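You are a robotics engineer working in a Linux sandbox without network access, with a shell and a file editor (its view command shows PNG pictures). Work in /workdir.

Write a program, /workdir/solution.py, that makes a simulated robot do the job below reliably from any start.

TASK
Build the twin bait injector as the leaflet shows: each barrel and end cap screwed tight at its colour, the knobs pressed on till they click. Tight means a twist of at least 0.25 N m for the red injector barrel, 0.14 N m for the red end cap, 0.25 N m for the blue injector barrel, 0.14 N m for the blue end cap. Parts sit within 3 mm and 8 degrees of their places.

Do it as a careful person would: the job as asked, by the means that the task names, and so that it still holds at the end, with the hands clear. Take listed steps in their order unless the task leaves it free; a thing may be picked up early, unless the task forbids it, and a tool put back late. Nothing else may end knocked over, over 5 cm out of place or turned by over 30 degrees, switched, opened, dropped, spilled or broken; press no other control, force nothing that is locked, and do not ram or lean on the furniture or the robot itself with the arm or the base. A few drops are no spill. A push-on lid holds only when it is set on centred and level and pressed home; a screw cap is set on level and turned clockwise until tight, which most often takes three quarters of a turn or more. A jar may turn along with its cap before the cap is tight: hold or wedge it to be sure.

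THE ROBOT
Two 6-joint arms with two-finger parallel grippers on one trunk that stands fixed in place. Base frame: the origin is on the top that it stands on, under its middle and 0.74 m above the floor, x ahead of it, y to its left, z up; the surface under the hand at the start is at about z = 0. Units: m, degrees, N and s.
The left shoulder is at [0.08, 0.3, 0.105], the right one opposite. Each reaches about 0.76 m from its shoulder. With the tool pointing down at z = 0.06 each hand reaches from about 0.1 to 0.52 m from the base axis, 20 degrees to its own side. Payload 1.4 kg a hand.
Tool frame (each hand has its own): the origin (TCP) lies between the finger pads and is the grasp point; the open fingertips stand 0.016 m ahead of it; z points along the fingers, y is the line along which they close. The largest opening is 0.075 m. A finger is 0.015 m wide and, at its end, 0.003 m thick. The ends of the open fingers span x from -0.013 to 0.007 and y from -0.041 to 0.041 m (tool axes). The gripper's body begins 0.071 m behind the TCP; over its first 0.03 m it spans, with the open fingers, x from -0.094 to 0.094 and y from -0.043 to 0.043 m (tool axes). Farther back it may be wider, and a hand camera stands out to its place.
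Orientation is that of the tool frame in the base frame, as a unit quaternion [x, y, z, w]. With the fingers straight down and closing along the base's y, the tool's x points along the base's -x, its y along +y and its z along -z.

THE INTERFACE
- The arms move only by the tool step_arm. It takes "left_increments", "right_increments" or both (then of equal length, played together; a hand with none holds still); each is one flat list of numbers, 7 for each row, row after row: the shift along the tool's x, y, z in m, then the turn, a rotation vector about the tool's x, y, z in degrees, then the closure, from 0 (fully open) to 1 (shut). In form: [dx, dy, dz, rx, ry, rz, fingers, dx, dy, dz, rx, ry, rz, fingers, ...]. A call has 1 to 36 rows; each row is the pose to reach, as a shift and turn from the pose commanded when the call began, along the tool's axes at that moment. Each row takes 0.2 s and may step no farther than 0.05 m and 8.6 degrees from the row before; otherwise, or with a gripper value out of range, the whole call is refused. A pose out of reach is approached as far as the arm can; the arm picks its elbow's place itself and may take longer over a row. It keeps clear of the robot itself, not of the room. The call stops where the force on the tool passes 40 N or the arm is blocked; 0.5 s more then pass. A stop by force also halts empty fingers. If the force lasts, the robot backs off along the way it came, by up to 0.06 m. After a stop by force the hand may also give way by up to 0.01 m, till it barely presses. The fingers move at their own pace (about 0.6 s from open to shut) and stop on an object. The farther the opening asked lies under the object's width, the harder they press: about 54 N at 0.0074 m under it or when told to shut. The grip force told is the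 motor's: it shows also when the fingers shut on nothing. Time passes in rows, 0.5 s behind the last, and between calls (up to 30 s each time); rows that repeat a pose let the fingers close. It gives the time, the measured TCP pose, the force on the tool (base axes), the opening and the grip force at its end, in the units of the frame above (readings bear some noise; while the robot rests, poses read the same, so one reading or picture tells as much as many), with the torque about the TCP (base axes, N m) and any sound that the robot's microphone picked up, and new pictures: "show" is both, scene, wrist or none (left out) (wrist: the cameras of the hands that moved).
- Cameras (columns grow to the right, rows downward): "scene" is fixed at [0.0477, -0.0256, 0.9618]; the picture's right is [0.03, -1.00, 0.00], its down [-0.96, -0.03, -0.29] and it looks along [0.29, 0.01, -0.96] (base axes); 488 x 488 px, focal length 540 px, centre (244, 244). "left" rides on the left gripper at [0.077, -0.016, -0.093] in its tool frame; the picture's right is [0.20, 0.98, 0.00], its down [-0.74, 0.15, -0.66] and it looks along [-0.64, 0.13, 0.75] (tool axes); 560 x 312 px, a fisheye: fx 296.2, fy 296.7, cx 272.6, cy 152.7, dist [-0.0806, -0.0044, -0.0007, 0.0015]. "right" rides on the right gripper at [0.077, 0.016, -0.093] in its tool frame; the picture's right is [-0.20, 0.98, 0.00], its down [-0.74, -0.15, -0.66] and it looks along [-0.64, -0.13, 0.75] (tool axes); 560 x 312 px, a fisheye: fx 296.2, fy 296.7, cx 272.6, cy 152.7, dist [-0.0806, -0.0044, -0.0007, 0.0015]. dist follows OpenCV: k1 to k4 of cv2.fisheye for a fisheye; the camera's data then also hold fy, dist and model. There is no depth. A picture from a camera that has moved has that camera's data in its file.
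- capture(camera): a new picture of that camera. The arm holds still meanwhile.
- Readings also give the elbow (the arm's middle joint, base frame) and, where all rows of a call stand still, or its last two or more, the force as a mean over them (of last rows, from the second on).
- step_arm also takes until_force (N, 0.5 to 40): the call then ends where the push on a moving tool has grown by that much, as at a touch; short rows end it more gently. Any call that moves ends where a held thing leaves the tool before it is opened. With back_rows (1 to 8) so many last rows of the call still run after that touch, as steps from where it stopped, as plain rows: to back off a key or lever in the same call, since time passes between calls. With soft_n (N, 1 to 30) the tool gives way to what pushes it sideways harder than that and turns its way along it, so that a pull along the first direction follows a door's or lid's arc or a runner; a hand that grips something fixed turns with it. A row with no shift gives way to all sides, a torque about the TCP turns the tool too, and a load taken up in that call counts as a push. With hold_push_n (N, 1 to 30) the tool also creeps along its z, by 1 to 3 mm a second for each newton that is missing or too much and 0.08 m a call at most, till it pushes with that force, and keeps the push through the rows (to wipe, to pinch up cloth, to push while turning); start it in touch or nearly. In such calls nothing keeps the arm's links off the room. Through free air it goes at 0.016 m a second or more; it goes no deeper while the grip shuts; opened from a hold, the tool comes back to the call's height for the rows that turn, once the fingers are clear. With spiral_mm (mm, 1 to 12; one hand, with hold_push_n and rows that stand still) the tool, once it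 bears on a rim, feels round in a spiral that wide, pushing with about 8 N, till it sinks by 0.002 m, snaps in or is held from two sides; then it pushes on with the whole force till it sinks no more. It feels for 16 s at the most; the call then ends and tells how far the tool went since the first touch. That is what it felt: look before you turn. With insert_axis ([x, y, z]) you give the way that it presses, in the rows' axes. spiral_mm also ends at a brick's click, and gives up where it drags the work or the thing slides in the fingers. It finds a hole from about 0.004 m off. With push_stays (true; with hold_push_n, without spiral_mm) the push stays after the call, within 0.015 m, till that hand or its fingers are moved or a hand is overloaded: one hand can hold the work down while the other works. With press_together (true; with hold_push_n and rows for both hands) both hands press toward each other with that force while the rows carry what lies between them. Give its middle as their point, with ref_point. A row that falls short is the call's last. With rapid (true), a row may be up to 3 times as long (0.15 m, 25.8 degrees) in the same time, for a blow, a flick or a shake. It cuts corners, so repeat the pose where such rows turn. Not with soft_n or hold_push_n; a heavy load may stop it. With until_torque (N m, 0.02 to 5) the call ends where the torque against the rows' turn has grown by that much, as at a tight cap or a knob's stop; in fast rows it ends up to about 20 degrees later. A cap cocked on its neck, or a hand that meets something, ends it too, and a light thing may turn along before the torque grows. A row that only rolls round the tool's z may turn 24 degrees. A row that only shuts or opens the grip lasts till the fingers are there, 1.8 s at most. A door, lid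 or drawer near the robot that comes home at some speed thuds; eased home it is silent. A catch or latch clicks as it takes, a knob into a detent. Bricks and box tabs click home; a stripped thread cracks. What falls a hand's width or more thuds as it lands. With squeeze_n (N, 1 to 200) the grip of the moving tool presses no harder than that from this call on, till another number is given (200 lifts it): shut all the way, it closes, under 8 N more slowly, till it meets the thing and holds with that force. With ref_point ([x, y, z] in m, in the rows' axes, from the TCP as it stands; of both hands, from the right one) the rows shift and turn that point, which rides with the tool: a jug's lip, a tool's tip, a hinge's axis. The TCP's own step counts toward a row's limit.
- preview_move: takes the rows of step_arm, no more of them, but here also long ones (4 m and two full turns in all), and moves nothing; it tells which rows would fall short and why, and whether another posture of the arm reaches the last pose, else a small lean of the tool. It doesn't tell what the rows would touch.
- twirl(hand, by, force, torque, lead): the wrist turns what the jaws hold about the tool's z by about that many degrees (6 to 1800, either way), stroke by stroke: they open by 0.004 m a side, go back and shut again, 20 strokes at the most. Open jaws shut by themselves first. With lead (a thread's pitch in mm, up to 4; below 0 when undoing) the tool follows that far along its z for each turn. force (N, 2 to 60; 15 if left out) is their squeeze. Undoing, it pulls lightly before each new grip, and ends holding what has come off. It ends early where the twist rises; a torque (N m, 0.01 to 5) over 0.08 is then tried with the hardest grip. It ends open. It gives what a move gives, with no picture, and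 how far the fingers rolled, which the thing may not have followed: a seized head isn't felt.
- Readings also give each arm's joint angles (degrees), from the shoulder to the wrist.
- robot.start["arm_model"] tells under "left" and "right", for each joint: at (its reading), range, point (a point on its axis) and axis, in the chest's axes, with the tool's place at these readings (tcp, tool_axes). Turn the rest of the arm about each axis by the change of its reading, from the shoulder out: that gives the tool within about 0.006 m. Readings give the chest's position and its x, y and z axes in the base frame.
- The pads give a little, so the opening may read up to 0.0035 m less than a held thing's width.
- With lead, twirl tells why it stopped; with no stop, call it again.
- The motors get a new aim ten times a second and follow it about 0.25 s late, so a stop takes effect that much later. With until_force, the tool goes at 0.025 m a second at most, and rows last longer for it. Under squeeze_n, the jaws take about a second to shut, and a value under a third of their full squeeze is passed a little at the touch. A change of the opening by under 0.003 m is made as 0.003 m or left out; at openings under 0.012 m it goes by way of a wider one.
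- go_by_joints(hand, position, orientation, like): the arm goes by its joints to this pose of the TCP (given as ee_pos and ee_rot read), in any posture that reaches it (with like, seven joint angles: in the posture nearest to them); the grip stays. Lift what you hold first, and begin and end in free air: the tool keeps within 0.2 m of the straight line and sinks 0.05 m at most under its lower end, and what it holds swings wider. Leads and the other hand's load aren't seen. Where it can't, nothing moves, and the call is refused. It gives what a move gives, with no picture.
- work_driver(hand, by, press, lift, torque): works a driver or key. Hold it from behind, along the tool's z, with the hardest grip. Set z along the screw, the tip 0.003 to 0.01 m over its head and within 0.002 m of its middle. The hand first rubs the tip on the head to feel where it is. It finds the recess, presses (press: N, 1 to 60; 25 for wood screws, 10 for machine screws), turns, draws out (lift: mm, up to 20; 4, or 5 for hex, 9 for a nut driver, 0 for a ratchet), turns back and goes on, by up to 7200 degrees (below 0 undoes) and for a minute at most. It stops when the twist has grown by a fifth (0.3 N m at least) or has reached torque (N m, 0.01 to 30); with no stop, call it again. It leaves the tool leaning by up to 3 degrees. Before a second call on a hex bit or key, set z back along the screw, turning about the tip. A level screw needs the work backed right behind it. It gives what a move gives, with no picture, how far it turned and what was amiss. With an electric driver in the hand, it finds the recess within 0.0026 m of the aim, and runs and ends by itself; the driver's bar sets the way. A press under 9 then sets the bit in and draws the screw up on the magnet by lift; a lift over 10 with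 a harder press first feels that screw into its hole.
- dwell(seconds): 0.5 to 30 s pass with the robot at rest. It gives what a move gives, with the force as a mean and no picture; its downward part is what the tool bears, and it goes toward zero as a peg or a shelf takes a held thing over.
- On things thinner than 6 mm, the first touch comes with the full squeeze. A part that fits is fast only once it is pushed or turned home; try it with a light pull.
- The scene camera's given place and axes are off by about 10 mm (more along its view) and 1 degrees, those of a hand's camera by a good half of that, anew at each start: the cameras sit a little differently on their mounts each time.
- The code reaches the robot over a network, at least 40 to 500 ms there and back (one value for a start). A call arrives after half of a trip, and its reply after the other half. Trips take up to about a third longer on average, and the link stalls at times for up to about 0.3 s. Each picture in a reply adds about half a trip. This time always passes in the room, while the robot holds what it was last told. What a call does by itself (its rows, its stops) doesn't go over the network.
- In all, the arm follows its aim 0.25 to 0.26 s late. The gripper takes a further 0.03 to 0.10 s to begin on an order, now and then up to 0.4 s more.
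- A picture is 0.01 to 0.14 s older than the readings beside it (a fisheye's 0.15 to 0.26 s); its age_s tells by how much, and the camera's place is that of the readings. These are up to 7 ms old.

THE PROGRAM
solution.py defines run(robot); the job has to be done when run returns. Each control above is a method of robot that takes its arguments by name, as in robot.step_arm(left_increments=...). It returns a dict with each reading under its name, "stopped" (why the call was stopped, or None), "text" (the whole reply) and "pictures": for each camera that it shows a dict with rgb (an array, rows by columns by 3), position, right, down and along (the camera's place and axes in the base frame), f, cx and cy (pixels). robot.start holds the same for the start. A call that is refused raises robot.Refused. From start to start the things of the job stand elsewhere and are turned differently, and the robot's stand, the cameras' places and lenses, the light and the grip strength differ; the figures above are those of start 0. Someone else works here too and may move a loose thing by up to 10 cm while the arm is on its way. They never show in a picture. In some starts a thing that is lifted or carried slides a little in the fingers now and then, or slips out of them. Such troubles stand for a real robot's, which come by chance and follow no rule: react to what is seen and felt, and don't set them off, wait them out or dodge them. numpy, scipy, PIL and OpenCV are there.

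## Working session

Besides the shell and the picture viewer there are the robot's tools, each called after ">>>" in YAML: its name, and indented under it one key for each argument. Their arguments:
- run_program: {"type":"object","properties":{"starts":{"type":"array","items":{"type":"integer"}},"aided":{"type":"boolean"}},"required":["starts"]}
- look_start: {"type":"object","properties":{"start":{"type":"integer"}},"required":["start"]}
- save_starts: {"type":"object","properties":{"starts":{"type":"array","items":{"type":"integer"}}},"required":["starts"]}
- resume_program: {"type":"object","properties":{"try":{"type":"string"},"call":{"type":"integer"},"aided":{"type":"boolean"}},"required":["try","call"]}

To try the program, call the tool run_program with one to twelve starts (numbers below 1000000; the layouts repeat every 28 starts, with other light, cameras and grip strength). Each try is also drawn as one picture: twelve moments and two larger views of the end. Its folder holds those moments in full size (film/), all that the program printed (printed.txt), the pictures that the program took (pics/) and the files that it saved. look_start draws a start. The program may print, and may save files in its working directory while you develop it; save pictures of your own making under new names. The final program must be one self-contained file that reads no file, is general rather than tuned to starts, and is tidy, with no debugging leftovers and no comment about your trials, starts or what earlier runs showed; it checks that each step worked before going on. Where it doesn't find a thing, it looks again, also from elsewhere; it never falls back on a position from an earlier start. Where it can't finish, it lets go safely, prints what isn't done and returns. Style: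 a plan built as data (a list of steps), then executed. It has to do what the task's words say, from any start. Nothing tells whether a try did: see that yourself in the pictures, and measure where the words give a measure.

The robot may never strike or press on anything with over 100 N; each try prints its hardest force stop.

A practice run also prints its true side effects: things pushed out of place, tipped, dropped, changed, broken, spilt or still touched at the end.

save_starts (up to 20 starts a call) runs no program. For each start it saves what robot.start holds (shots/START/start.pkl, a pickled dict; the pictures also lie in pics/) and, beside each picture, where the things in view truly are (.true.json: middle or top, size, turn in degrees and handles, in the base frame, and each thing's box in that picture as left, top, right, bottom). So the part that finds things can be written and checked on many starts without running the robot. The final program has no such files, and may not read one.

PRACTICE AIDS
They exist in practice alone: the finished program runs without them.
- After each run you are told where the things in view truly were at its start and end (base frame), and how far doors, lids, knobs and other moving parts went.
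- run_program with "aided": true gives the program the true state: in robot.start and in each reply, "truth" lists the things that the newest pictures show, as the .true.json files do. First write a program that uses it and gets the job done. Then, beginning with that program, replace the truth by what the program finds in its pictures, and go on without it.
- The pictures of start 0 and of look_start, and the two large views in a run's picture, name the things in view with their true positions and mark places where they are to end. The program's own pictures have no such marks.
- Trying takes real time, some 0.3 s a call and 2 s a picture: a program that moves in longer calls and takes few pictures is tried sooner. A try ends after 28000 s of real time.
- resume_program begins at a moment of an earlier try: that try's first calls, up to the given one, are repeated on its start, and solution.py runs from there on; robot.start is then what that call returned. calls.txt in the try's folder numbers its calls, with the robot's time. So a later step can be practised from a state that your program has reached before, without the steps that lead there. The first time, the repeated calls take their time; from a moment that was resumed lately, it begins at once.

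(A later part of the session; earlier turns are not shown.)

```bash
cd /workdir; cat src/j_grips.py; cat src/h_parts.py
```

```text
# ---------------------------------------------------------------- choosing grips

PAD = ConvexHull([(-5.2, 15.5), (6.5, 15.8), (6.7, -60), (-70, -60)]).equations
PAD_POINTS = [(0.5, 6), (0.5, 11), (-4, 9), (3, 12)]
HAND_CORNERS = {side: np.vstack([solid[ConvexHull(solid).vertices][::1 if len(solid) < 30 else 6] for solid in gripper_body(side)])
                for side in (1, -1)}


class Handling:
    """How parts of a kind are gripped and fitted.

    Bands are the (radius, from, to) of the stretches that the fingers can press on. The part is
    clear of everything at `entry` above its seat, passes its tightest fit at `gate`, where it has
    `play` to each side, and is let go at `drop`, held with the tool at most `tilt` off its axis.
    """

    def __init__(self, bands, squeeze, entry, gate, play, tilt, drop=0.0, slack=0, step=2.0):
        self.bands, self.squeeze, self.entry, self.gate, self.play = bands, squeeze, entry, gate, play
        self.tilt, self.drop, self.slack, self.step = tilt, drop, slack, step


HANDLING = {
    "insert": Handling([(8.9, 11, 19), (4.9, 1, 11)], 15, entry=11, gate=11, play=1.2, tilt=45, drop=3, slack=5),
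    "ring": Handling([(18, 0.4, 4)], 5, entry=23, gate=15, play=0.8, tilt=20, drop=5, step=1.0),
    "barrel": Handling([(19.2, 29.6, 41.7), (16.35, 0, 29.6), (16.35, 41.7, 85)], 30, entry=19, gate=11, play=1.2, tilt=0, step=6.0),
    "brace": Handling([(22, 0, 8)], 25, entry=43, gate=43, play=0.7, tilt=20),
    "rod": Handling([(12.5, 0, 12), (5.9, 12, 92)], 25, entry=66, gate=66, play=0.6, tilt=40, step=8.0),
    "cap": Handling([(20.8, 0.4, 16)], 20, entry=54, gate=24, play=0.7, tilt=30, slack=20),
    "link": Handling([(9.9, 0, 8)], 25, entry=18, gate=18, play=0.7, tilt=30),
    "knob": Handling([(12, 5, 17)], 30, entry=10, gate=10, play=0.6, tilt=35, slack=12)}


def inside_pad(points):
    """How far points in the tool's frame lie within the outline of a finger."""
    return -np.max(points[..., [0, 2]] @ PAD[:, :2].T + PAD[:, 2], -1)


def grip_options(kind):
    """The sound ways to hold a part: its poses in the tool's frame, the widths, the tilts and the merits."""
    handling, options = HANDLING[kind.name], []
    tilts = np.arange(-50, 51, 5) if kind.symmetric else np.arange(-175, 181, 5)
    longest = min(max(high - low for _, low, high in handling.bands), 22)
    for radius, low, high in handling.bands:
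        heights = np.arange(low + 0.25, high, 0.5)
        wider = [[x * np.sqrt(r * r - radius * radius), 0, z] for r, z0, z1 in handling.bands if r > radius
                 for x in np.linspace(-1, 1, 7) for z in (z0, z1)]
        for x, z in PAD_POINTS:
            for height in np.arange(high + 2, low - 2.1, -handling.step):
                grips = shift(x, 0, z) @ ry(180 + tilts) @ shift(z=-height)
                line = apply(grips, heights[:, None] * UP)
                contact = 0.5 * np.sum((inside_pad(line) > 1) & (line[..., 2] > -10), 1)
                sound = (contact >= min(4, 0.7 * (high - low))) & (apply(grips, kind.rim)[..., 2].min(1) > -58)
                if wider:
                    sound &= inside_pad(apply(grips, wider)).max(1) < -2
                merits = (3 * np.minimum(contact / longest, 1) - abs(height - kind.shape.centre[2]) / 60
                          - norm(np.array([x - 0.5, z - 8])) / 8)
                options.append((grips[sound], np.full(sound.sum(), 2 * radius), tilts[sound], merits[sound]))
    return [np.concatenate(column) for column in zip(*options)]


class Station:
    """A pose in which an arm is to take or leave a part, coming from `rise` above it.

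    The part may have any spin that looks the same, and may be left `slack` degrees askew to settle
    by itself. At a seat the camera should be able to watch it from a good angle.
    """

    def __init__(self, arm, kind, pose, obstacles, rise=25, slack=0, watch=False):
        self.arm, self.kind, self.pose, self.obstacles = arm, kind, pose, obstacles
        self.rise, self.slack, self.watch = rise, slack, watch
        spin, askew = np.meshgrid(np.arange(0, 360, 10 if kind.round else 180), np.unique([-slack, 0, slack]))
        self.poses = pose @ rz(spin.ravel()) @ ry(askew.ravel())
        self.poses[:, 2, 3] += apply(pose, kind.rim)[:, 2].min() - apply(self.poses, kind.rim)[..., 2].min(1)
        self.losses = 1.5 * (askew.ravel() != 0)

    def moved_to(self, pose):
        return Station(self.arm, self.kind, pose, self.obstacles, self.rise, self.slack, self.watch)

    def promise(self, grips, widths):
        """For each grip and each spin of the part, the merit of the arm's posture; minus infinity for none."""
        tools = self.poses @ inv(grips)[:, None]
        merits = np.full(tools.shape[:2], -np.inf)
        grip, spin = np.nonzero(tools[..., 2, 2] < -0.45)
        tips = apply(tools[grip, spin], HAND_CORNERS[self.arm.side])
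        free = np.all(tips[..., 2] > self.obstacles.height(tips) + 3, 1)
        grip, spin = grip[free], spin[free]
        for side in (1, -1):
            tips = apply(tools[grip, spin] @ shift(y=side * (widths[grip] / 2 + 1.5)), FINGER_TIP * [1, 0, 1])
            free = np.all(tips[..., 2] > self.obstacles.height(tips) + 1, 1)
            grip, spin = grip[free], spin[free]
        tools = tools[grip, spin]
        q = self.arm.joints(np.stack([tools, shift(z=self.rise) @ tools]))
        room = np.minimum(joint_room(q), q[..., 2] - 28).min(0)
        merit = -np.maximum(12 - room, 0) / 5 - (1 + tools[:, 2, 2]) * 3 - np.abs(q[0, :, 5]) / 200 - self.losses[spin]
        if self.watch:
            slant = angle_between(apply(tools, MOUNTS[self.arm.name][:3, 3]) - self.pose[:3, 3], UP)
            merit -= np.maximum(np.abs(slant - 45) - 12, 0) / 6
        merits[grip, spin] = np.where(room > 3, merit, -np.inf)
        return merits

    def best(self, grip, width, promise, headroom=1.8):
        """The merit, the part's pose and the jaws' opening of the best way to be here with this grip."""
        best = (-np.inf, None, None)
        spins = np.argsort(-promise)[:np.sum(np.isfinite(promise))]
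        for gap, loss in ((8, 0.0), (5, 0.6), (3, 2.0)):
            spins = spins[promise[spins] - loss > best[0]]
            if len(spins):
                q, opening = self.arm.joints(self.poses[spins] @ inv(grip)), min(width + 2 * gap, OPEN)
                room = self.arm.room(q, hand_cloud(self.arm.side, opening), self.obstacles, headroom)
                merits = promise[spins] - loss - np.interp(room, [0, 1, 2, 4, 7, 11], [1e3, 5, 2.5, 1, 0.3, 0])
                if merits.max() > max(best[0], -100):
                    best = merits.max(), self.poses[spins[merits.argmax()]], opening
        return best


class Transfer:
    """A way for an arm to carry a part: the grip, where and how far open it is taken, and where it goes."""

    def __init__(self, merit=-np.inf, arm=None, grip=None, width=None, start=None, opening=None, sink=None):
        self.merit, self.arm, self.grip, self.width = merit, arm, grip, width
        self.start, self.opening, self.sink = start, opening, sink


def best_transfer(grips, widths, merits, from_here, source, sink, best):
    """The better of `best` and the best transfer from the source to the sink."""
    kept = merits + from_here.max(1) > best.merit
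    grips, widths, merits, from_here = grips[kept], widths[kept], merits[kept], from_here[kept]
    to_there = sink.promise(grips, widths)
    bounds = merits + from_here.max(1) + to_there.max(1)
    for k in np.argsort(-bounds)[:120]:
        if bounds[k] <= best.merit + 0.25:
            break
        taking, start, opening = source.best(grips[k], widths[k], from_here[k])
        if merits[k] + taking + to_there[k].max() > best.merit:
            merit = merits[k] + taking + sink.best(grips[k], widths[k], to_there[k])[0]
            if merit > best.merit:
                best = Transfer(merit, source.arm, grips[k], widths[k], start, opening, sink)
    return best


def free_spots(arm, obstacles, count):
    """Places on the bare table that have room around them and are handy for the arm."""
    room = cv2.distanceTransform((obstacles.height(GRID) < 1).astype(np.uint8), cv2.DIST_L2, 5) * CELL
    away = GRID - [60, 300 * arm.side]
    merit = np.minimum(room, 75) / 15 - np.abs(norm(away) - 300) / 60 - np.maximum(np.abs(heading(away)) - 45, 0) / 20
    merit[(room < 35) | (GRID[..., 0] < 140) | (np.abs(GRID[..., 1]) > 520) | (GRID[..., 1] * arm.side < 0)] = -np.inf
    spots = []
    while len(spots) < count and np.isfinite(merit.max()):
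        spots.append(GRID[np.unravel_index(merit.argmax(), merit.shape)])
        merit[norm(GRID - spots[-1]) < 90] = -np.inf
    return spots


def resting(kind, spot, way, tilt):
    """The pose of a part just above a spot on the table."""
    pose = shift(*spot) @ rz(way) @ ry(tilt) @ shift(*-kind.shape.centre)
    return shift(z=0.5 - apply(pose, kind.shape.corners)[:, 2].min()) @ pose


def seat_station(arm, part, seat, obstacles):
    handling = HANDLING[part.kind.name]
    return Station(arm, part.kind, shift(z=handling.drop) @ seat, obstacles, handling.entry - handling.drop + 10, watch=True)


def plan_transfer(bench, part):
    """The next move of a part: to its seat if a grip serves for that, else to a better pose on the table.

    A part that is upside down is first laid on its side; one on its side is stood up.
    """
    kind, obstacles, best = part.kind, bench.obstacles(part), Transfer()
    grips, widths, tilts, merits = grip_options(kind)
    sources = [Station(arm, kind, part.pose, obstacles) for arm in bench.arms_for(part.centre)]
    sources = [(source, source.promise(grips, widths) - 1.5 * rank) for rank, source in enumerate(sources)]
    fitting = np.where(np.abs(tilts) <= HANDLING[kind.name].tilt, merits - np.abs(tilts) / 25, -np.inf)
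    for source, from_here in sources:
        sink = seat_station(source.arm, part, bench.block @ part.seat, obstacles)
        best = best_transfer(grips, widths, fitting, from_here, source, sink, best)
    for tilt, loss in ((0, 5), (90, 12))[:1 if kind.symmetric else 2]:
        ways = range(0, 360, 45) if tilt else (0,) if kind.round else (0, 60, 120)
        for source, from_here in sources if best.merit < 2 - loss else ():
            for pose in (resting(kind, spot, way, tilt) for spot in free_spots(source.arm, obstacles, 3) for way in ways):
                sink = Station(source.arm, kind, pose, obstacles, slack=15 if tilt else HANDLING[kind.name].slack)
                steep = np.abs(np.abs(tilts) - 50) < 6
                onward = np.max(Station(source.arm, kind, pose, obstacles).promise(grips[steep], widths[steep])) + 1 if tilt else 0
                best = best_transfer(grips, widths, merits + onward - loss, from_here, source, sink, best)
    if best.arm is None:
        raise NoWay(f"no grip was found for the {part.name}")
    return best


# ---------------------------------------------------------------- the parts


class Kind:
    """What parts of one sort share: their shape, and how they are best handled."""

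    def __init__(self, name, shape, lying=None, round=True, symmetric=False):
        self.name, self.shape, self.round, self.symmetric = name, shape, round, symmetric
        self.rests = np.array([0, 180] + ([lying] if lying else []))
        self.skin = skin(shape.solids, 4.0)
        self.height = shape.corners[:, 2].max()
        core = thinned((shape.points - 0.9 * shape.outward)[norm(shape.one - shape.two) > 0], shape.radius / 3)
        self.core = core[shape.distance(core) > -2]
        self.rim = thinned(shape.corners, 5.0)

    def flipped(self, pose):
        return pose @ shift(z=self.height) @ rx(180)

    def tidy(self, pose):
        """The same pose with a round part's y axis level, and a symmetric part's top up."""
        if self.symmetric and pose[2, 2] < 0:
            pose = self.flipped(pose)
        if self.round:
            pose = shift(*pose[:3, 3]) @ rz(heading(pose[:3, 2])) @ ry(angle_between(pose[:3, 2], UP))
        return pose

    def levelled(self, pose):
        """The pose made exactly upright or upside down, if it nearly is."""
        if abs(pose[2, 2]) < 0.997:
            return pose
        return about(apply(pose, self.shape.centre), turning(pose[:3, 2], np.sign(pose[2, 2]) * UP)) @ pose

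    def motion(self, before, after):
        """The least motion that takes the part from one pose to another that it looks the same in."""
        spin = turning(before[:3, 2], after[:3, 2]) if self.round else after @ inv(before)
        middles = [apply(pose, self.shape.centre) for pose in (before, after)]
        return frame(spin[:3, :3], middles[1]) @ shift(*-middles[0])


KINDS = {
    "insert": Kind("insert", INSERT, 68), "ring": Kind("ring", RING, symmetric=True), "rod": Kind("rod", ROD, 94),
    "knob": Kind("knob", KNOB, 90), "brace": Kind("brace", BRACE, round=False, symmetric=True),
    "link": Kind("link", LINK, round=False, symmetric=True),
    **{f"{colour} barrel": Kind("barrel", barrel_shape(colour), 94) for colour in ("red", "blue")},
    **{f"{colour} cap": Kind("cap", cap_shape(colour)) for colour in ("red", "blue")}}


def shots_of(point, shots, most):
    """The shots that show a point best."""
    showing = [shot for shot in shots if sample(shot.mask, shot.pixels(point)[None])[0] > 0.5]
    return sorted(showing, key=lambda shot: norm(shot.camera[:3, 3] - point))[:most]


def coverage(kind, poses, shots):
    """How much of the part, at each of the poses, falls on its colour; what is hidden counts half."""
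    points, total = apply(poses, kind.core).astype(np.float32), 0.0
    for shot in shots:
        uv = shot.pixels(points)
        total = total + np.mean(sample(shot.mask, uv) * (sample(shot.layer(kind.shape.colour), uv) - 0.5), -1)
    return 0.5 + total / len(shots)


def spill(kind, pose, shots):
    """How much of the rim just outside the part has its colour too."""
    coloured = area = 0.0
    for shot in shots:
        inside = shot.silhouette([(kind.shape, pose)])
        rim = (cv2.dilate(inside, np.ones((9, 9))) - cv2.dilate(inside, np.ones((3, 3)))) * shot.mask
        coloured, area = coloured + np.sum(rim * shot.layer(kind.shape.colour)), area + rim.sum()
    return coloured / (area + 1)


def hole_votes(kind, pose, shots, end, around):
    """Votes for a small hole in the top (end 1) or the bottom (end -1), and none in the other end."""
    for height, facing in ((0, -1), (kind.height, 1)):
        for shot in shots:
            if facing * pose[:3, 2] @ unit(shot.camera[:3, 3] - pose[:3, 3]) > 0.35:
                middle, face = (np.median(sample(shot.rgb, shot.pixels(apply(pose, circle(r, height)))), 0) for r in (1.2, around))
                yield end * facing * (2 * ramp(norm(middle - face) / norm(face), 0.15, 0.45) - 1)


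def collar_votes(kind, pose, shots):
    """Votes for a barrel's collar being nearer to its bottom than to its top."""
    for shot in shots:
        across = unit(np.cross(UP, apply(inv(pose), shot.camera[:3, 3])))
        for side in (17.9, -17.9):
            uv = shot.pixels(apply(pose, side * across + np.array([[31, 33, 35], [54, 52, 50]])[..., None] * UP))
            lower, upper = sample(shot.layer(kind.shape.colour), uv).mean(1)
            yield (lower - upper) * sample(shot.mask, uv).min()


def right_way_up(kind, pose, shots):
    """The evidence, from -1 to 1, that the part's ends are not the other way round."""
    if kind.name == "barrel":
        return np.clip(sum(collar_votes(kind, pose, shots)), -1, 1)
    holes = {"knob": (-1, 5.6), "cap": (1, 12)}
    return np.clip(sum(hole_votes(kind, pose, shots, *holes[kind.name])), -1, 1) if kind.name in holes else 0.0


def gap_below(kind, poses, ground):
    points = apply(poses, kind.rim)
    return np.min(points[..., 2] - ground.height(points), -1)


def guess_poses(kind, place, shots, ground):
    """Resting poses near a place in which the part covers its colour best, the likeliest first."""
    random, centre, size = np.random.default_rng(0), kind.shape.centre, kind.shape.radius
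    if kind.round:
        turns = [ry(0), ry(180)] * 2 + [rz(yaw + tilt) @ ry(tilt) for yaw in range(0, 360, 60) for tilt in (50, 80, 100)]
    else:
        turns = [rz(yaw) @ rx(roll) for yaw in range(0, 180, 20) for roll in (0, 90)]
    poses = shift(*place) @ np.array(turns)
    poses[:, 2, 3] -= gap_below(kind, poses @ shift(*-centre), ground)
    for scale in np.geomspace(1, 0.08, 14):
        steps = random.normal(size=(len(poses), 9, 6)) * scale * [*[3 + size / 5] * 3, 12, 12, 12]
        steps[:, 0], steps[:, 1:5, 3:], steps[:2, :, 3:] = 0, 0, 0
        tries = poses[:, None] @ twist(steps)
        tries[:, 3:7, 2, 3] -= gap_below(kind, tries[:, 3:7] @ shift(*-centre), ground)
        scores = coverage(kind, tries @ shift(*-centre), shots)
        scores -= 0.01 * np.maximum(np.abs(gap_below(kind, tries @ shift(*-centre), ground)) - 1.5, 0)
        poses, best = tries[np.arange(len(tries)), scores.argmax(1)], scores.max(1)
    return [(best[k], poses[k] @ shift(*-centre)) for k in np.argsort(-best)]


def identify(kind, place, shots, others, ground):
    """The poses that a part near a place may have, each with its merit, the best first."""
    guesses, starts, axis = guess_poses(kind, place, shots, ground), [], 2 if kind.round else 0
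    for score, pose in sorted(guesses, key=lambda guess: abs(guess[1][2, 2]) < 0.9999):
        if score > guesses[0][0] - 0.06 and all(abs(pose[:3, axis] @ other[:3, axis]) < 0.92 for other in starts):
            starts.append(pose)
    fits = [fit_pose(kind.shape, pose, shots, others, (3, 3, 3, 15, 15, 15), (5, 4, 3, 2, 1.5)) for pose in starts]
    if not kind.symmetric:
        fits += [fit_pose(kind.shape, kind.flipped(pose), shots, others, (3, 3, 3, 12, 12, 12), (4, 3, 2, 1.5))
                 for pose, _ in sorted(fits, key=lambda fit: -fit[1])[:5]]
    merits = [share / 2 + coverage(kind, pose, shots) - 0.5 - spill(kind, pose, shots) / 4
              - 0.01 * max(abs(gap_below(kind, pose, ground)) - 2, 0) + 0.08 * right_way_up(kind, pose, shots)
              - 0.05 * ramp(np.abs(angle_between(pose[:3, 2], UP) - kind.rests).min(), 4, 12) for pose, share in fits]
    return [(merits[k], kind.tidy(fits[k][0])) for k in np.argsort(merits)[::-1]]


def seek_part(kind, shots, others, ground, allowed):
    """The best fit of a part at the places that have most of its colour."""
    blur = kind.shape.radius / 2.5 / CELL
    tint = allowed * np.max([cv2.GaussianBlur(floor_map(shots, kind.shape.colour, z), (0, 0), blur) for z in (10, 22, 33)], 0)
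    best, least = (0.0, None), max(0.4 * tint.max(), 0.08)
    for _ in range(4):
        if tint.max() < least or best[0] > 0.6:
            break
        place = np.append(GRID[np.unravel_index(tint.argmax(), tint.shape)], 18)
        tint[norm(GRID - place[:2]) < kind.shape.radius + 8] = 0
        showing = shots_of(place, shots, 4)
        if showing:
            best = max(best, identify(kind, place, showing, others, ground)[0], key=lambda fit: fit[0])
    return best


class Part:
    """One part of the injector: where it lies, its seat in the block's frame, and the parts that it goes onto."""

    def __init__(self, name, kind, side, seat, home=None, guides=()):
        self.name, self.kind, self.side, self.seat, self.home = name, KINDS[kind], side, seat, home
        self.guides = guides
        self.pose = self.fitted = None

    @property
    def centre(self):
        return apply(self.pose, self.kind.shape.centre)


def parts_list():
    parts = []
    for colour, side in (("red", "left"), ("blue", "right")):
        x, inner = -BOSS_X * SIDES[side], 38 * SIDES[side]
        parts += [Part(f"{colour} barrel", f"{colour} barrel", side, shift(x, 0, 37)),
                  Part(f"{colour} cap", f"{colour} cap", side, shift(x, 0, 111), guides=[f"rod at {colour}"]),
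                  Part(f"ring at {colour}", "ring", side, shift(x, 0, BODY_TOP), shift(-inner, -35, 21)),
                  Part(f"rod at {colour}", "rod", side, shift(x, 0, 56), shift(inner, 88, BOARD_TOP), [f"{colour} barrel"])]
    parts += [Part("brace", "brace", "left", shift(z=79), shift(0, -92, 20), ["red barrel", "blue barrel"]),
              Part("link", "link", "right", shift(z=148), shift(0, -92, 20), ["rod at red", "rod at blue"])]
    for colour, side in (("red", "left"), ("blue", "right")):
        x = -BOSS_X * SIDES[side]
        parts += [Part(f"insert at {colour}", "insert", side, shift(x, 0, 37.8)),
                  Part(f"knob at {colour}", "knob", side, shift(x, 0, 156), guides=[f"rod at {colour}"])]
    return {part.name: part for part in parts}
```

```bash
cd /workdir; cat src/b_shapes.py; cat dev/e9.py; ls runs | tail -15; ls runs/018_start24*
```

```text
# ---------------------------------------------------------------- shapes


def circle(radius, z, x=0.0, y=0.0):
    count = 48 if radius > 10 else 32 if radius > 4 else 16
    angle = np.arange(count) * 2 * np.pi / count
    radius = radius / np.sqrt(np.cos(np.pi / count))
    return np.stack([x + radius * np.cos(angle), y + radius * np.sin(angle), np.full(count, float(z))], 1)


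def rectangle(x0, x1, y0, y1, z):
    return np.array([[x0, y0, z], [x1, y0, z], [x1, y1, z], [x0, y1, z]], float)


def box(x0, x1, y0, y1, z0, z1):
    return np.vstack([rectangle(x0, x1, y0, y1, z0), rectangle(x0, x1, y0, y1, z1)])


def lathe(*profile, x=0.0, y=0.0):
    """A convex body of revolution from (radius, height) pairs."""
    widest = max(radius for radius, _ in profile)
    return np.vstack([circle(widest, z) * [radius / widest, radius / widest, 1] for radius, z in profile]) + [x, y, 0]


def cylinder(radius, z0, z1, x=0.0, y=0.0):
    return lathe((radius, z0), (radius, z1), x=x, y=y)


def along(a, b, spacing):
    count = max(1, round(norm(b - a) / spacing))
    return a + (b - a) * ((np.arange(count) + 0.5) / count)[:, None]


class Shape:
    """Convex solids, and the edges by which a camera knows them.

    Loops are further edges on a top (+1) or bottom (-1) face, such as the rim of a hole or a
    painted patch, each with the colour that it encloses if that is a dependable one.
    """

    def __init__(self, solids, colour=None, loops=(), edged=None, spacing=3.0):
        self.solids, self.colour = solids, colour
        self.corners = np.vstack(solids)
        self.centre = (self.corners.min(0) + self.corners.max(0)) / 2
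        self.radius = norm(self.corners - self.centre).max()
        hulls = [ConvexHull(solid) for solid in solids]
        planes = [np.unique(hull.equations.round(5), axis=0) for hull in hulls]
        self.planes = np.vstack(planes)
        self.triangles = np.vstack([hull.points[hull.simplices] for hull in hulls])
        self.first_plane = np.cumsum([0] + [len(p) for p in planes[:-1]])
        edges = []
        for hull in hulls[:edged]:
            for face, others in enumerate(hull.neighbors):
                for corner, other in enumerate(others):
                    one, two = hull.equations[face, :3], hull.equations[other, :3]
                    if other > face and one @ two < 0.9999:
                        a, b = hull.points[np.delete(hull.simplices[face], corner)]
                        edges.append((a, b, one, two, one + two, one @ two < 0.9, ""))
        for loop, facing, inside in loops:
            for a, b in zip(loop, np.roll(loop, -1, 0)):
                edges.append((a, b, facing * UP, facing * UP, np.cross(b - a, UP), True, inside))
        samples = [(point, unit(b - a), one, two, unit(out), sharp, inside)
                   for a, b, one, two, out, sharp, inside in edges for point in along(a, b, spacing)]
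        if samples:
            self.points, self.tangents, self.one, self.two, self.outward, self.sharp, self.inside = (
                np.array(column) for column in zip(*samples))

    def distance(self, points):
        """No more than the distance of the points from the shape; below zero inside it."""
        heights = points @ self.planes[:, :3].T + self.planes[:, 3]
        return np.maximum.reduceat(heights, self.first_plane, axis=-1).min(-1)

    def hides(self, points, eye, grow=0.0, start=0.0):
        """Whether the lines from the points to the eye pass through the shape."""
        height = points @ self.planes[:, :3].T + self.planes[:, 3] - grow
        slope = (eye - points) @ self.planes[:, :3].T
        crossing = -height / np.where(np.abs(slope) < 1e-9, 1e-9, slope)
        enter = np.maximum.reduceat(np.where(slope < -1e-9, crossing, -np.inf), self.first_plane, axis=1)
        leave = np.minimum.reduceat(np.where(slope < -1e-9, np.inf, crossing), self.first_plane, axis=1)
        return (np.maximum(enter, start) < np.minimum(leave, 1)).any(1)


BOSS_X, BOSS_TOP, BODY_TOP, BOARD_TOP = 34.25, 48.0, 33.2, 12.0

BLOCK = Shape(
    [box(-80, 80, -49.9, 49.9, 0, 9.6), box(-58.5, 58.5, -24.25, 24.25, 0, BODY_TOP), box(-6, 6, -44, 0, 14, 27),
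     cylinder(12, 30, BOSS_TOP, x=-BOSS_X), cylinder(12, 30, BOSS_TOP, x=BOSS_X)],
    "grey",
    [(rectangle(-80, 80, -49.9, 49.9, 9.6), 1, "off table"), (rectangle(-58.5, 58.5, -24.25, 24.25, BODY_TOP), 1, ""),
     (rectangle(-57.8, -27.85, -46.3, -30.4, 10.7), 1, "red patch"),
     (rectangle(27.85, 57.8, -46.3, -30.4, 10.7), 1, "blue patch"),
     (circle(6.15, BOSS_TOP, x=-BOSS_X), 1, ""), (circle(6.15, BOSS_TOP, x=BOSS_X), 1, "")],
    edged=0, spacing=4.0)


def board_shape(side):
    """A parts board with its pegs, sockets and rests."""
    inner, outer = 38 * side, -38 * side
    fittings = [(17, 19, inner, 88), (9, 24, inner, -35), (3, 18, inner, 26),
                (11.5, 24, outer, 88), (16, 18, outer, 26), (15, 21, outer, -35), (11, 25, outer, -35)]
    return Shape([box(-75, 75, -117.5, 117.5, 0, BOARD_TOP), box(-45, 45, -100, -84, 0, 20)]
                 + [cylinder(radius, 0, top, x, y) for radius, top, x, y in fittings], "off table",
                 [(rectangle(-75, 75, -117.5, 117.5, BOARD_TOP), 1, "off table")], edged=0, spacing=6.0)


SLAB = Shape([box(-75, 75, -117.5, 117.5, 0, BOARD_TOP)], edged=0)


def sockets_shape(side):
    return Shape([cylinder(17, 12, 19, 38 * side, 88), cylinder(9, 12, 24, 38 * side, -35)], "black", edged=0)


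BLOCK_MARKS = [Shape([box(-6, 6, -44, -24, 14, 27)], "brass", edged=0),
               Shape([box(-58, -28, -46, -30, 9, 11)], "red", edged=0), Shape([box(28, 58, -46, -30, 9, 11)], "blue", edged=0)]
SOCKETS = {name: sockets_shape(side) for name, side in SIDES.items()}
CARD = np.array([(0, 210, 0), (0, -210, 0), (150, -210, 280), (150, 210, 280)], float)
LEAFLET = Shape([np.vstack([CARD, CARD[:2] + [205, 0, 0]])], "off table", [(CARD, 1, "off table")], edged=0, spacing=10.0)
MAST = Shape([cylinder(60, 0, 600), box(-20, 120, 240, 360, 0, 150), box(-20, 120, -360, -240, 0, 150)], edged=0)


def barrel_shape(colour):
    return Shape([cylinder(16.35, 0, 85), cylinder(19.2, 29.6, 41.7)], colour,
                 [(circle(13, 85), 1, ""), (circle(14.6, 0), -1, "")])


def cap_shape(colour):
    return Shape([cylinder(20.8, 0.4, 16)], colour, [(circle(6.5, 16), 1, ""), (circle(17.5, 0.4), -1, "")])


INSERT = Shape([cylinder(8.9, 11, 18.9), lathe((3.9, 0), (4.9, 1.1), (4.9, 12))], "brass",
               [(circle(2.25, 19), 1, "")], spacing=2.0)
RING = Shape([cylinder(18, 0.4, 4)], "orange", [(circle(12.9, 4), 1, ""), (circle(12.9, 0.4), -1, "")])
ROD = Shape([cylinder(12.5, 0, 12), cylinder(5.9, 11, 91.8), cylinder(2.95, 91, 109.5)], "pale")
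KNOB = Shape([lathe((7, 0), (12, 5), (12, 17), (8, 21))], "black", [(circle(4, 0), -1, "")], spacing=2.0)
BRACE = Shape([np.vstack([cylinder(22, 0, 8, x=x) for x in (-34, 34)])], "dark",
              [(circle(17.15, z, x=x), facing, "") for x in (-34, 34) for z, facing in ((8, 1), (0, -1))])
LINK = Shape([box(-46, 46, -9.9, 9.9, 0, 8)], "pale",
             [(circle(3.8, z, x=x), facing, "") for x in (-34, 34) for z, facing in ((8, 1), (0, -1))])

# The finger on the tool's +y side with the jaws shut: its outline as the camera sees it, and its two halves.
FINGER_OUTLINE = np.array([(-53.2, 2.75, -38.2), (-25.65, 0.7, -8), (-5.14, -0.02, 14.87), (5.71, 0.28, 15.61),
                           (6.45, 2.83, 15.89), (6.71, 7.62, -12.11), (6.75, 23.4, -50)])
FINGER_TIP = np.array([(-5.2, 0, 15.5), (6.4, 0, 15.9), (-5.2, 2.9, 15.5), (6.5, 2.9, 15.9),
                       (-29.5, 0.7, -12), (6.7, 0.3, -12), (-29.5, 7.6, -12), (6.7, 7.6, -12)])
FINGER_ROOT = np.vstack([FINGER_TIP[4:], [(-60, 3.3, -45.7), (-60, 22, -45.7), (6.8, 23.4, -50),
                                          (-93, 4, -62), (-93, 27, -62), (-93, 4, -72), (-93, 27, -72),
                                          (6.8, 3, -72), (6.8, 27, -72)]])
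FINGERS = {side: Shape([FINGER_TIP * [1, side, 1], FINGER_ROOT * [1, side, 1]], edged=0) for side in (1, -1)}


def fingers_at(tool, opening):
    return [(shape, tool @ shift(y=side * opening / 2)) for side, shape in FINGERS.items()]


def gripper_body(side):
    """The gripper without its fingers, with its camera and that camera's stalk, a little oversize."""
    return [box(-96, 9, -47, 47, -103, -69), cylinder(34, -200, -100, x=-44),
            box(68, 108, -18 * side - 20, -18 * side + 20, -127, -86),
            np.vstack([box(-15, -10, -14, 14, -150, -118), box(75, 80, -18 * side - 10, -18 * side + 10, -125, -100)])]


def thinned(points, spacing):
    return points[np.unique((points / spacing).round(), axis=0, return_index=True)[1]]


def skin(solids, spacing):
    """Points on the surfaces of convex solids."""
    points = []
    for solid in solids:
        hull = ConvexHull(solid)
        points += [solid[hull.vertices]]
        for a, b, c in solid[hull.simplices]:
            count = int(np.ceil(2 * max(norm(b - a), norm(c - a), norm(c - b)) / spacing))
            u, v = np.indices((count + 1, count + 1)).reshape(2, -1, 1) / count
            points.append((a + u * (b - a) + v * (c - a))[(u + v)[:, 0] <= 1])
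    return thinned(np.vstack(points), spacing)


FINGER_SKIN = np.vstack([FINGER_TIP, skin([FINGER_TIP], 3.5), FINGER_ROOT, skin([FINGER_ROOT], 9)])
BODY_SKIN = {side: skin(gripper_body(side), 13) for side in (1, -1)}
BODIES = {side: Shape(gripper_body(side), edged=0) for side in (1, -1)}
KEEP_OUT = {1: Shape([box(-70, 70, -70, 70, 0, 264)], edged=0), 2: Shape([box(-40, 300, -70, 70, -20, 110)], edged=0),
            6: Shape([box(-120, 130, -72, 72, -280, -60), box(-50, 50, -60, 60, -60, 20)], edged=0)}
LINK_SKINS = {2: skin([box(20, 245, -36, 36, 20, 96)], 30), 3: skin([box(-42, 80, -42, 42, -112, 36)], 25)}
def run(robot):
    global REC
    REC = Rec(robot); B = Builder(REC); b = B.bench
    try:
        TAG[0] = 'park'; b.wake(); TAG[0] = 'survey'; b.survey(); TAG[0] = ''
        checkpoint(B, 'surveyed'); B.bring_block(); checkpoint(B, 'block')
        for n in ('insert at red', 'insert at blue', 'ring at red', 'ring at blue'):
            B.fit(n); checkpoint(B, n)
        t = B.fetch('red barrel'); checkpoint(B, 'fetched'); B.insert(t.arm, t.sink); checkpoint(B, 'barrel on')
    except Exception: log(traceback.format_exc())
    save_shots(b)
015_start0
015_start13
016_start0
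016_start13
017_start0
017_start5
018_start11
018_start24
019_start24
020_start24
021_start24
022_start24
023_start24
024_start24
025_start24
calls.txt
ck_122.pkl
ck_50.pkl
ck_61.pkl
ck_89.pkl
film
film.png
log.txt
pics
printed.txt
shots.pkl
solution.py
```

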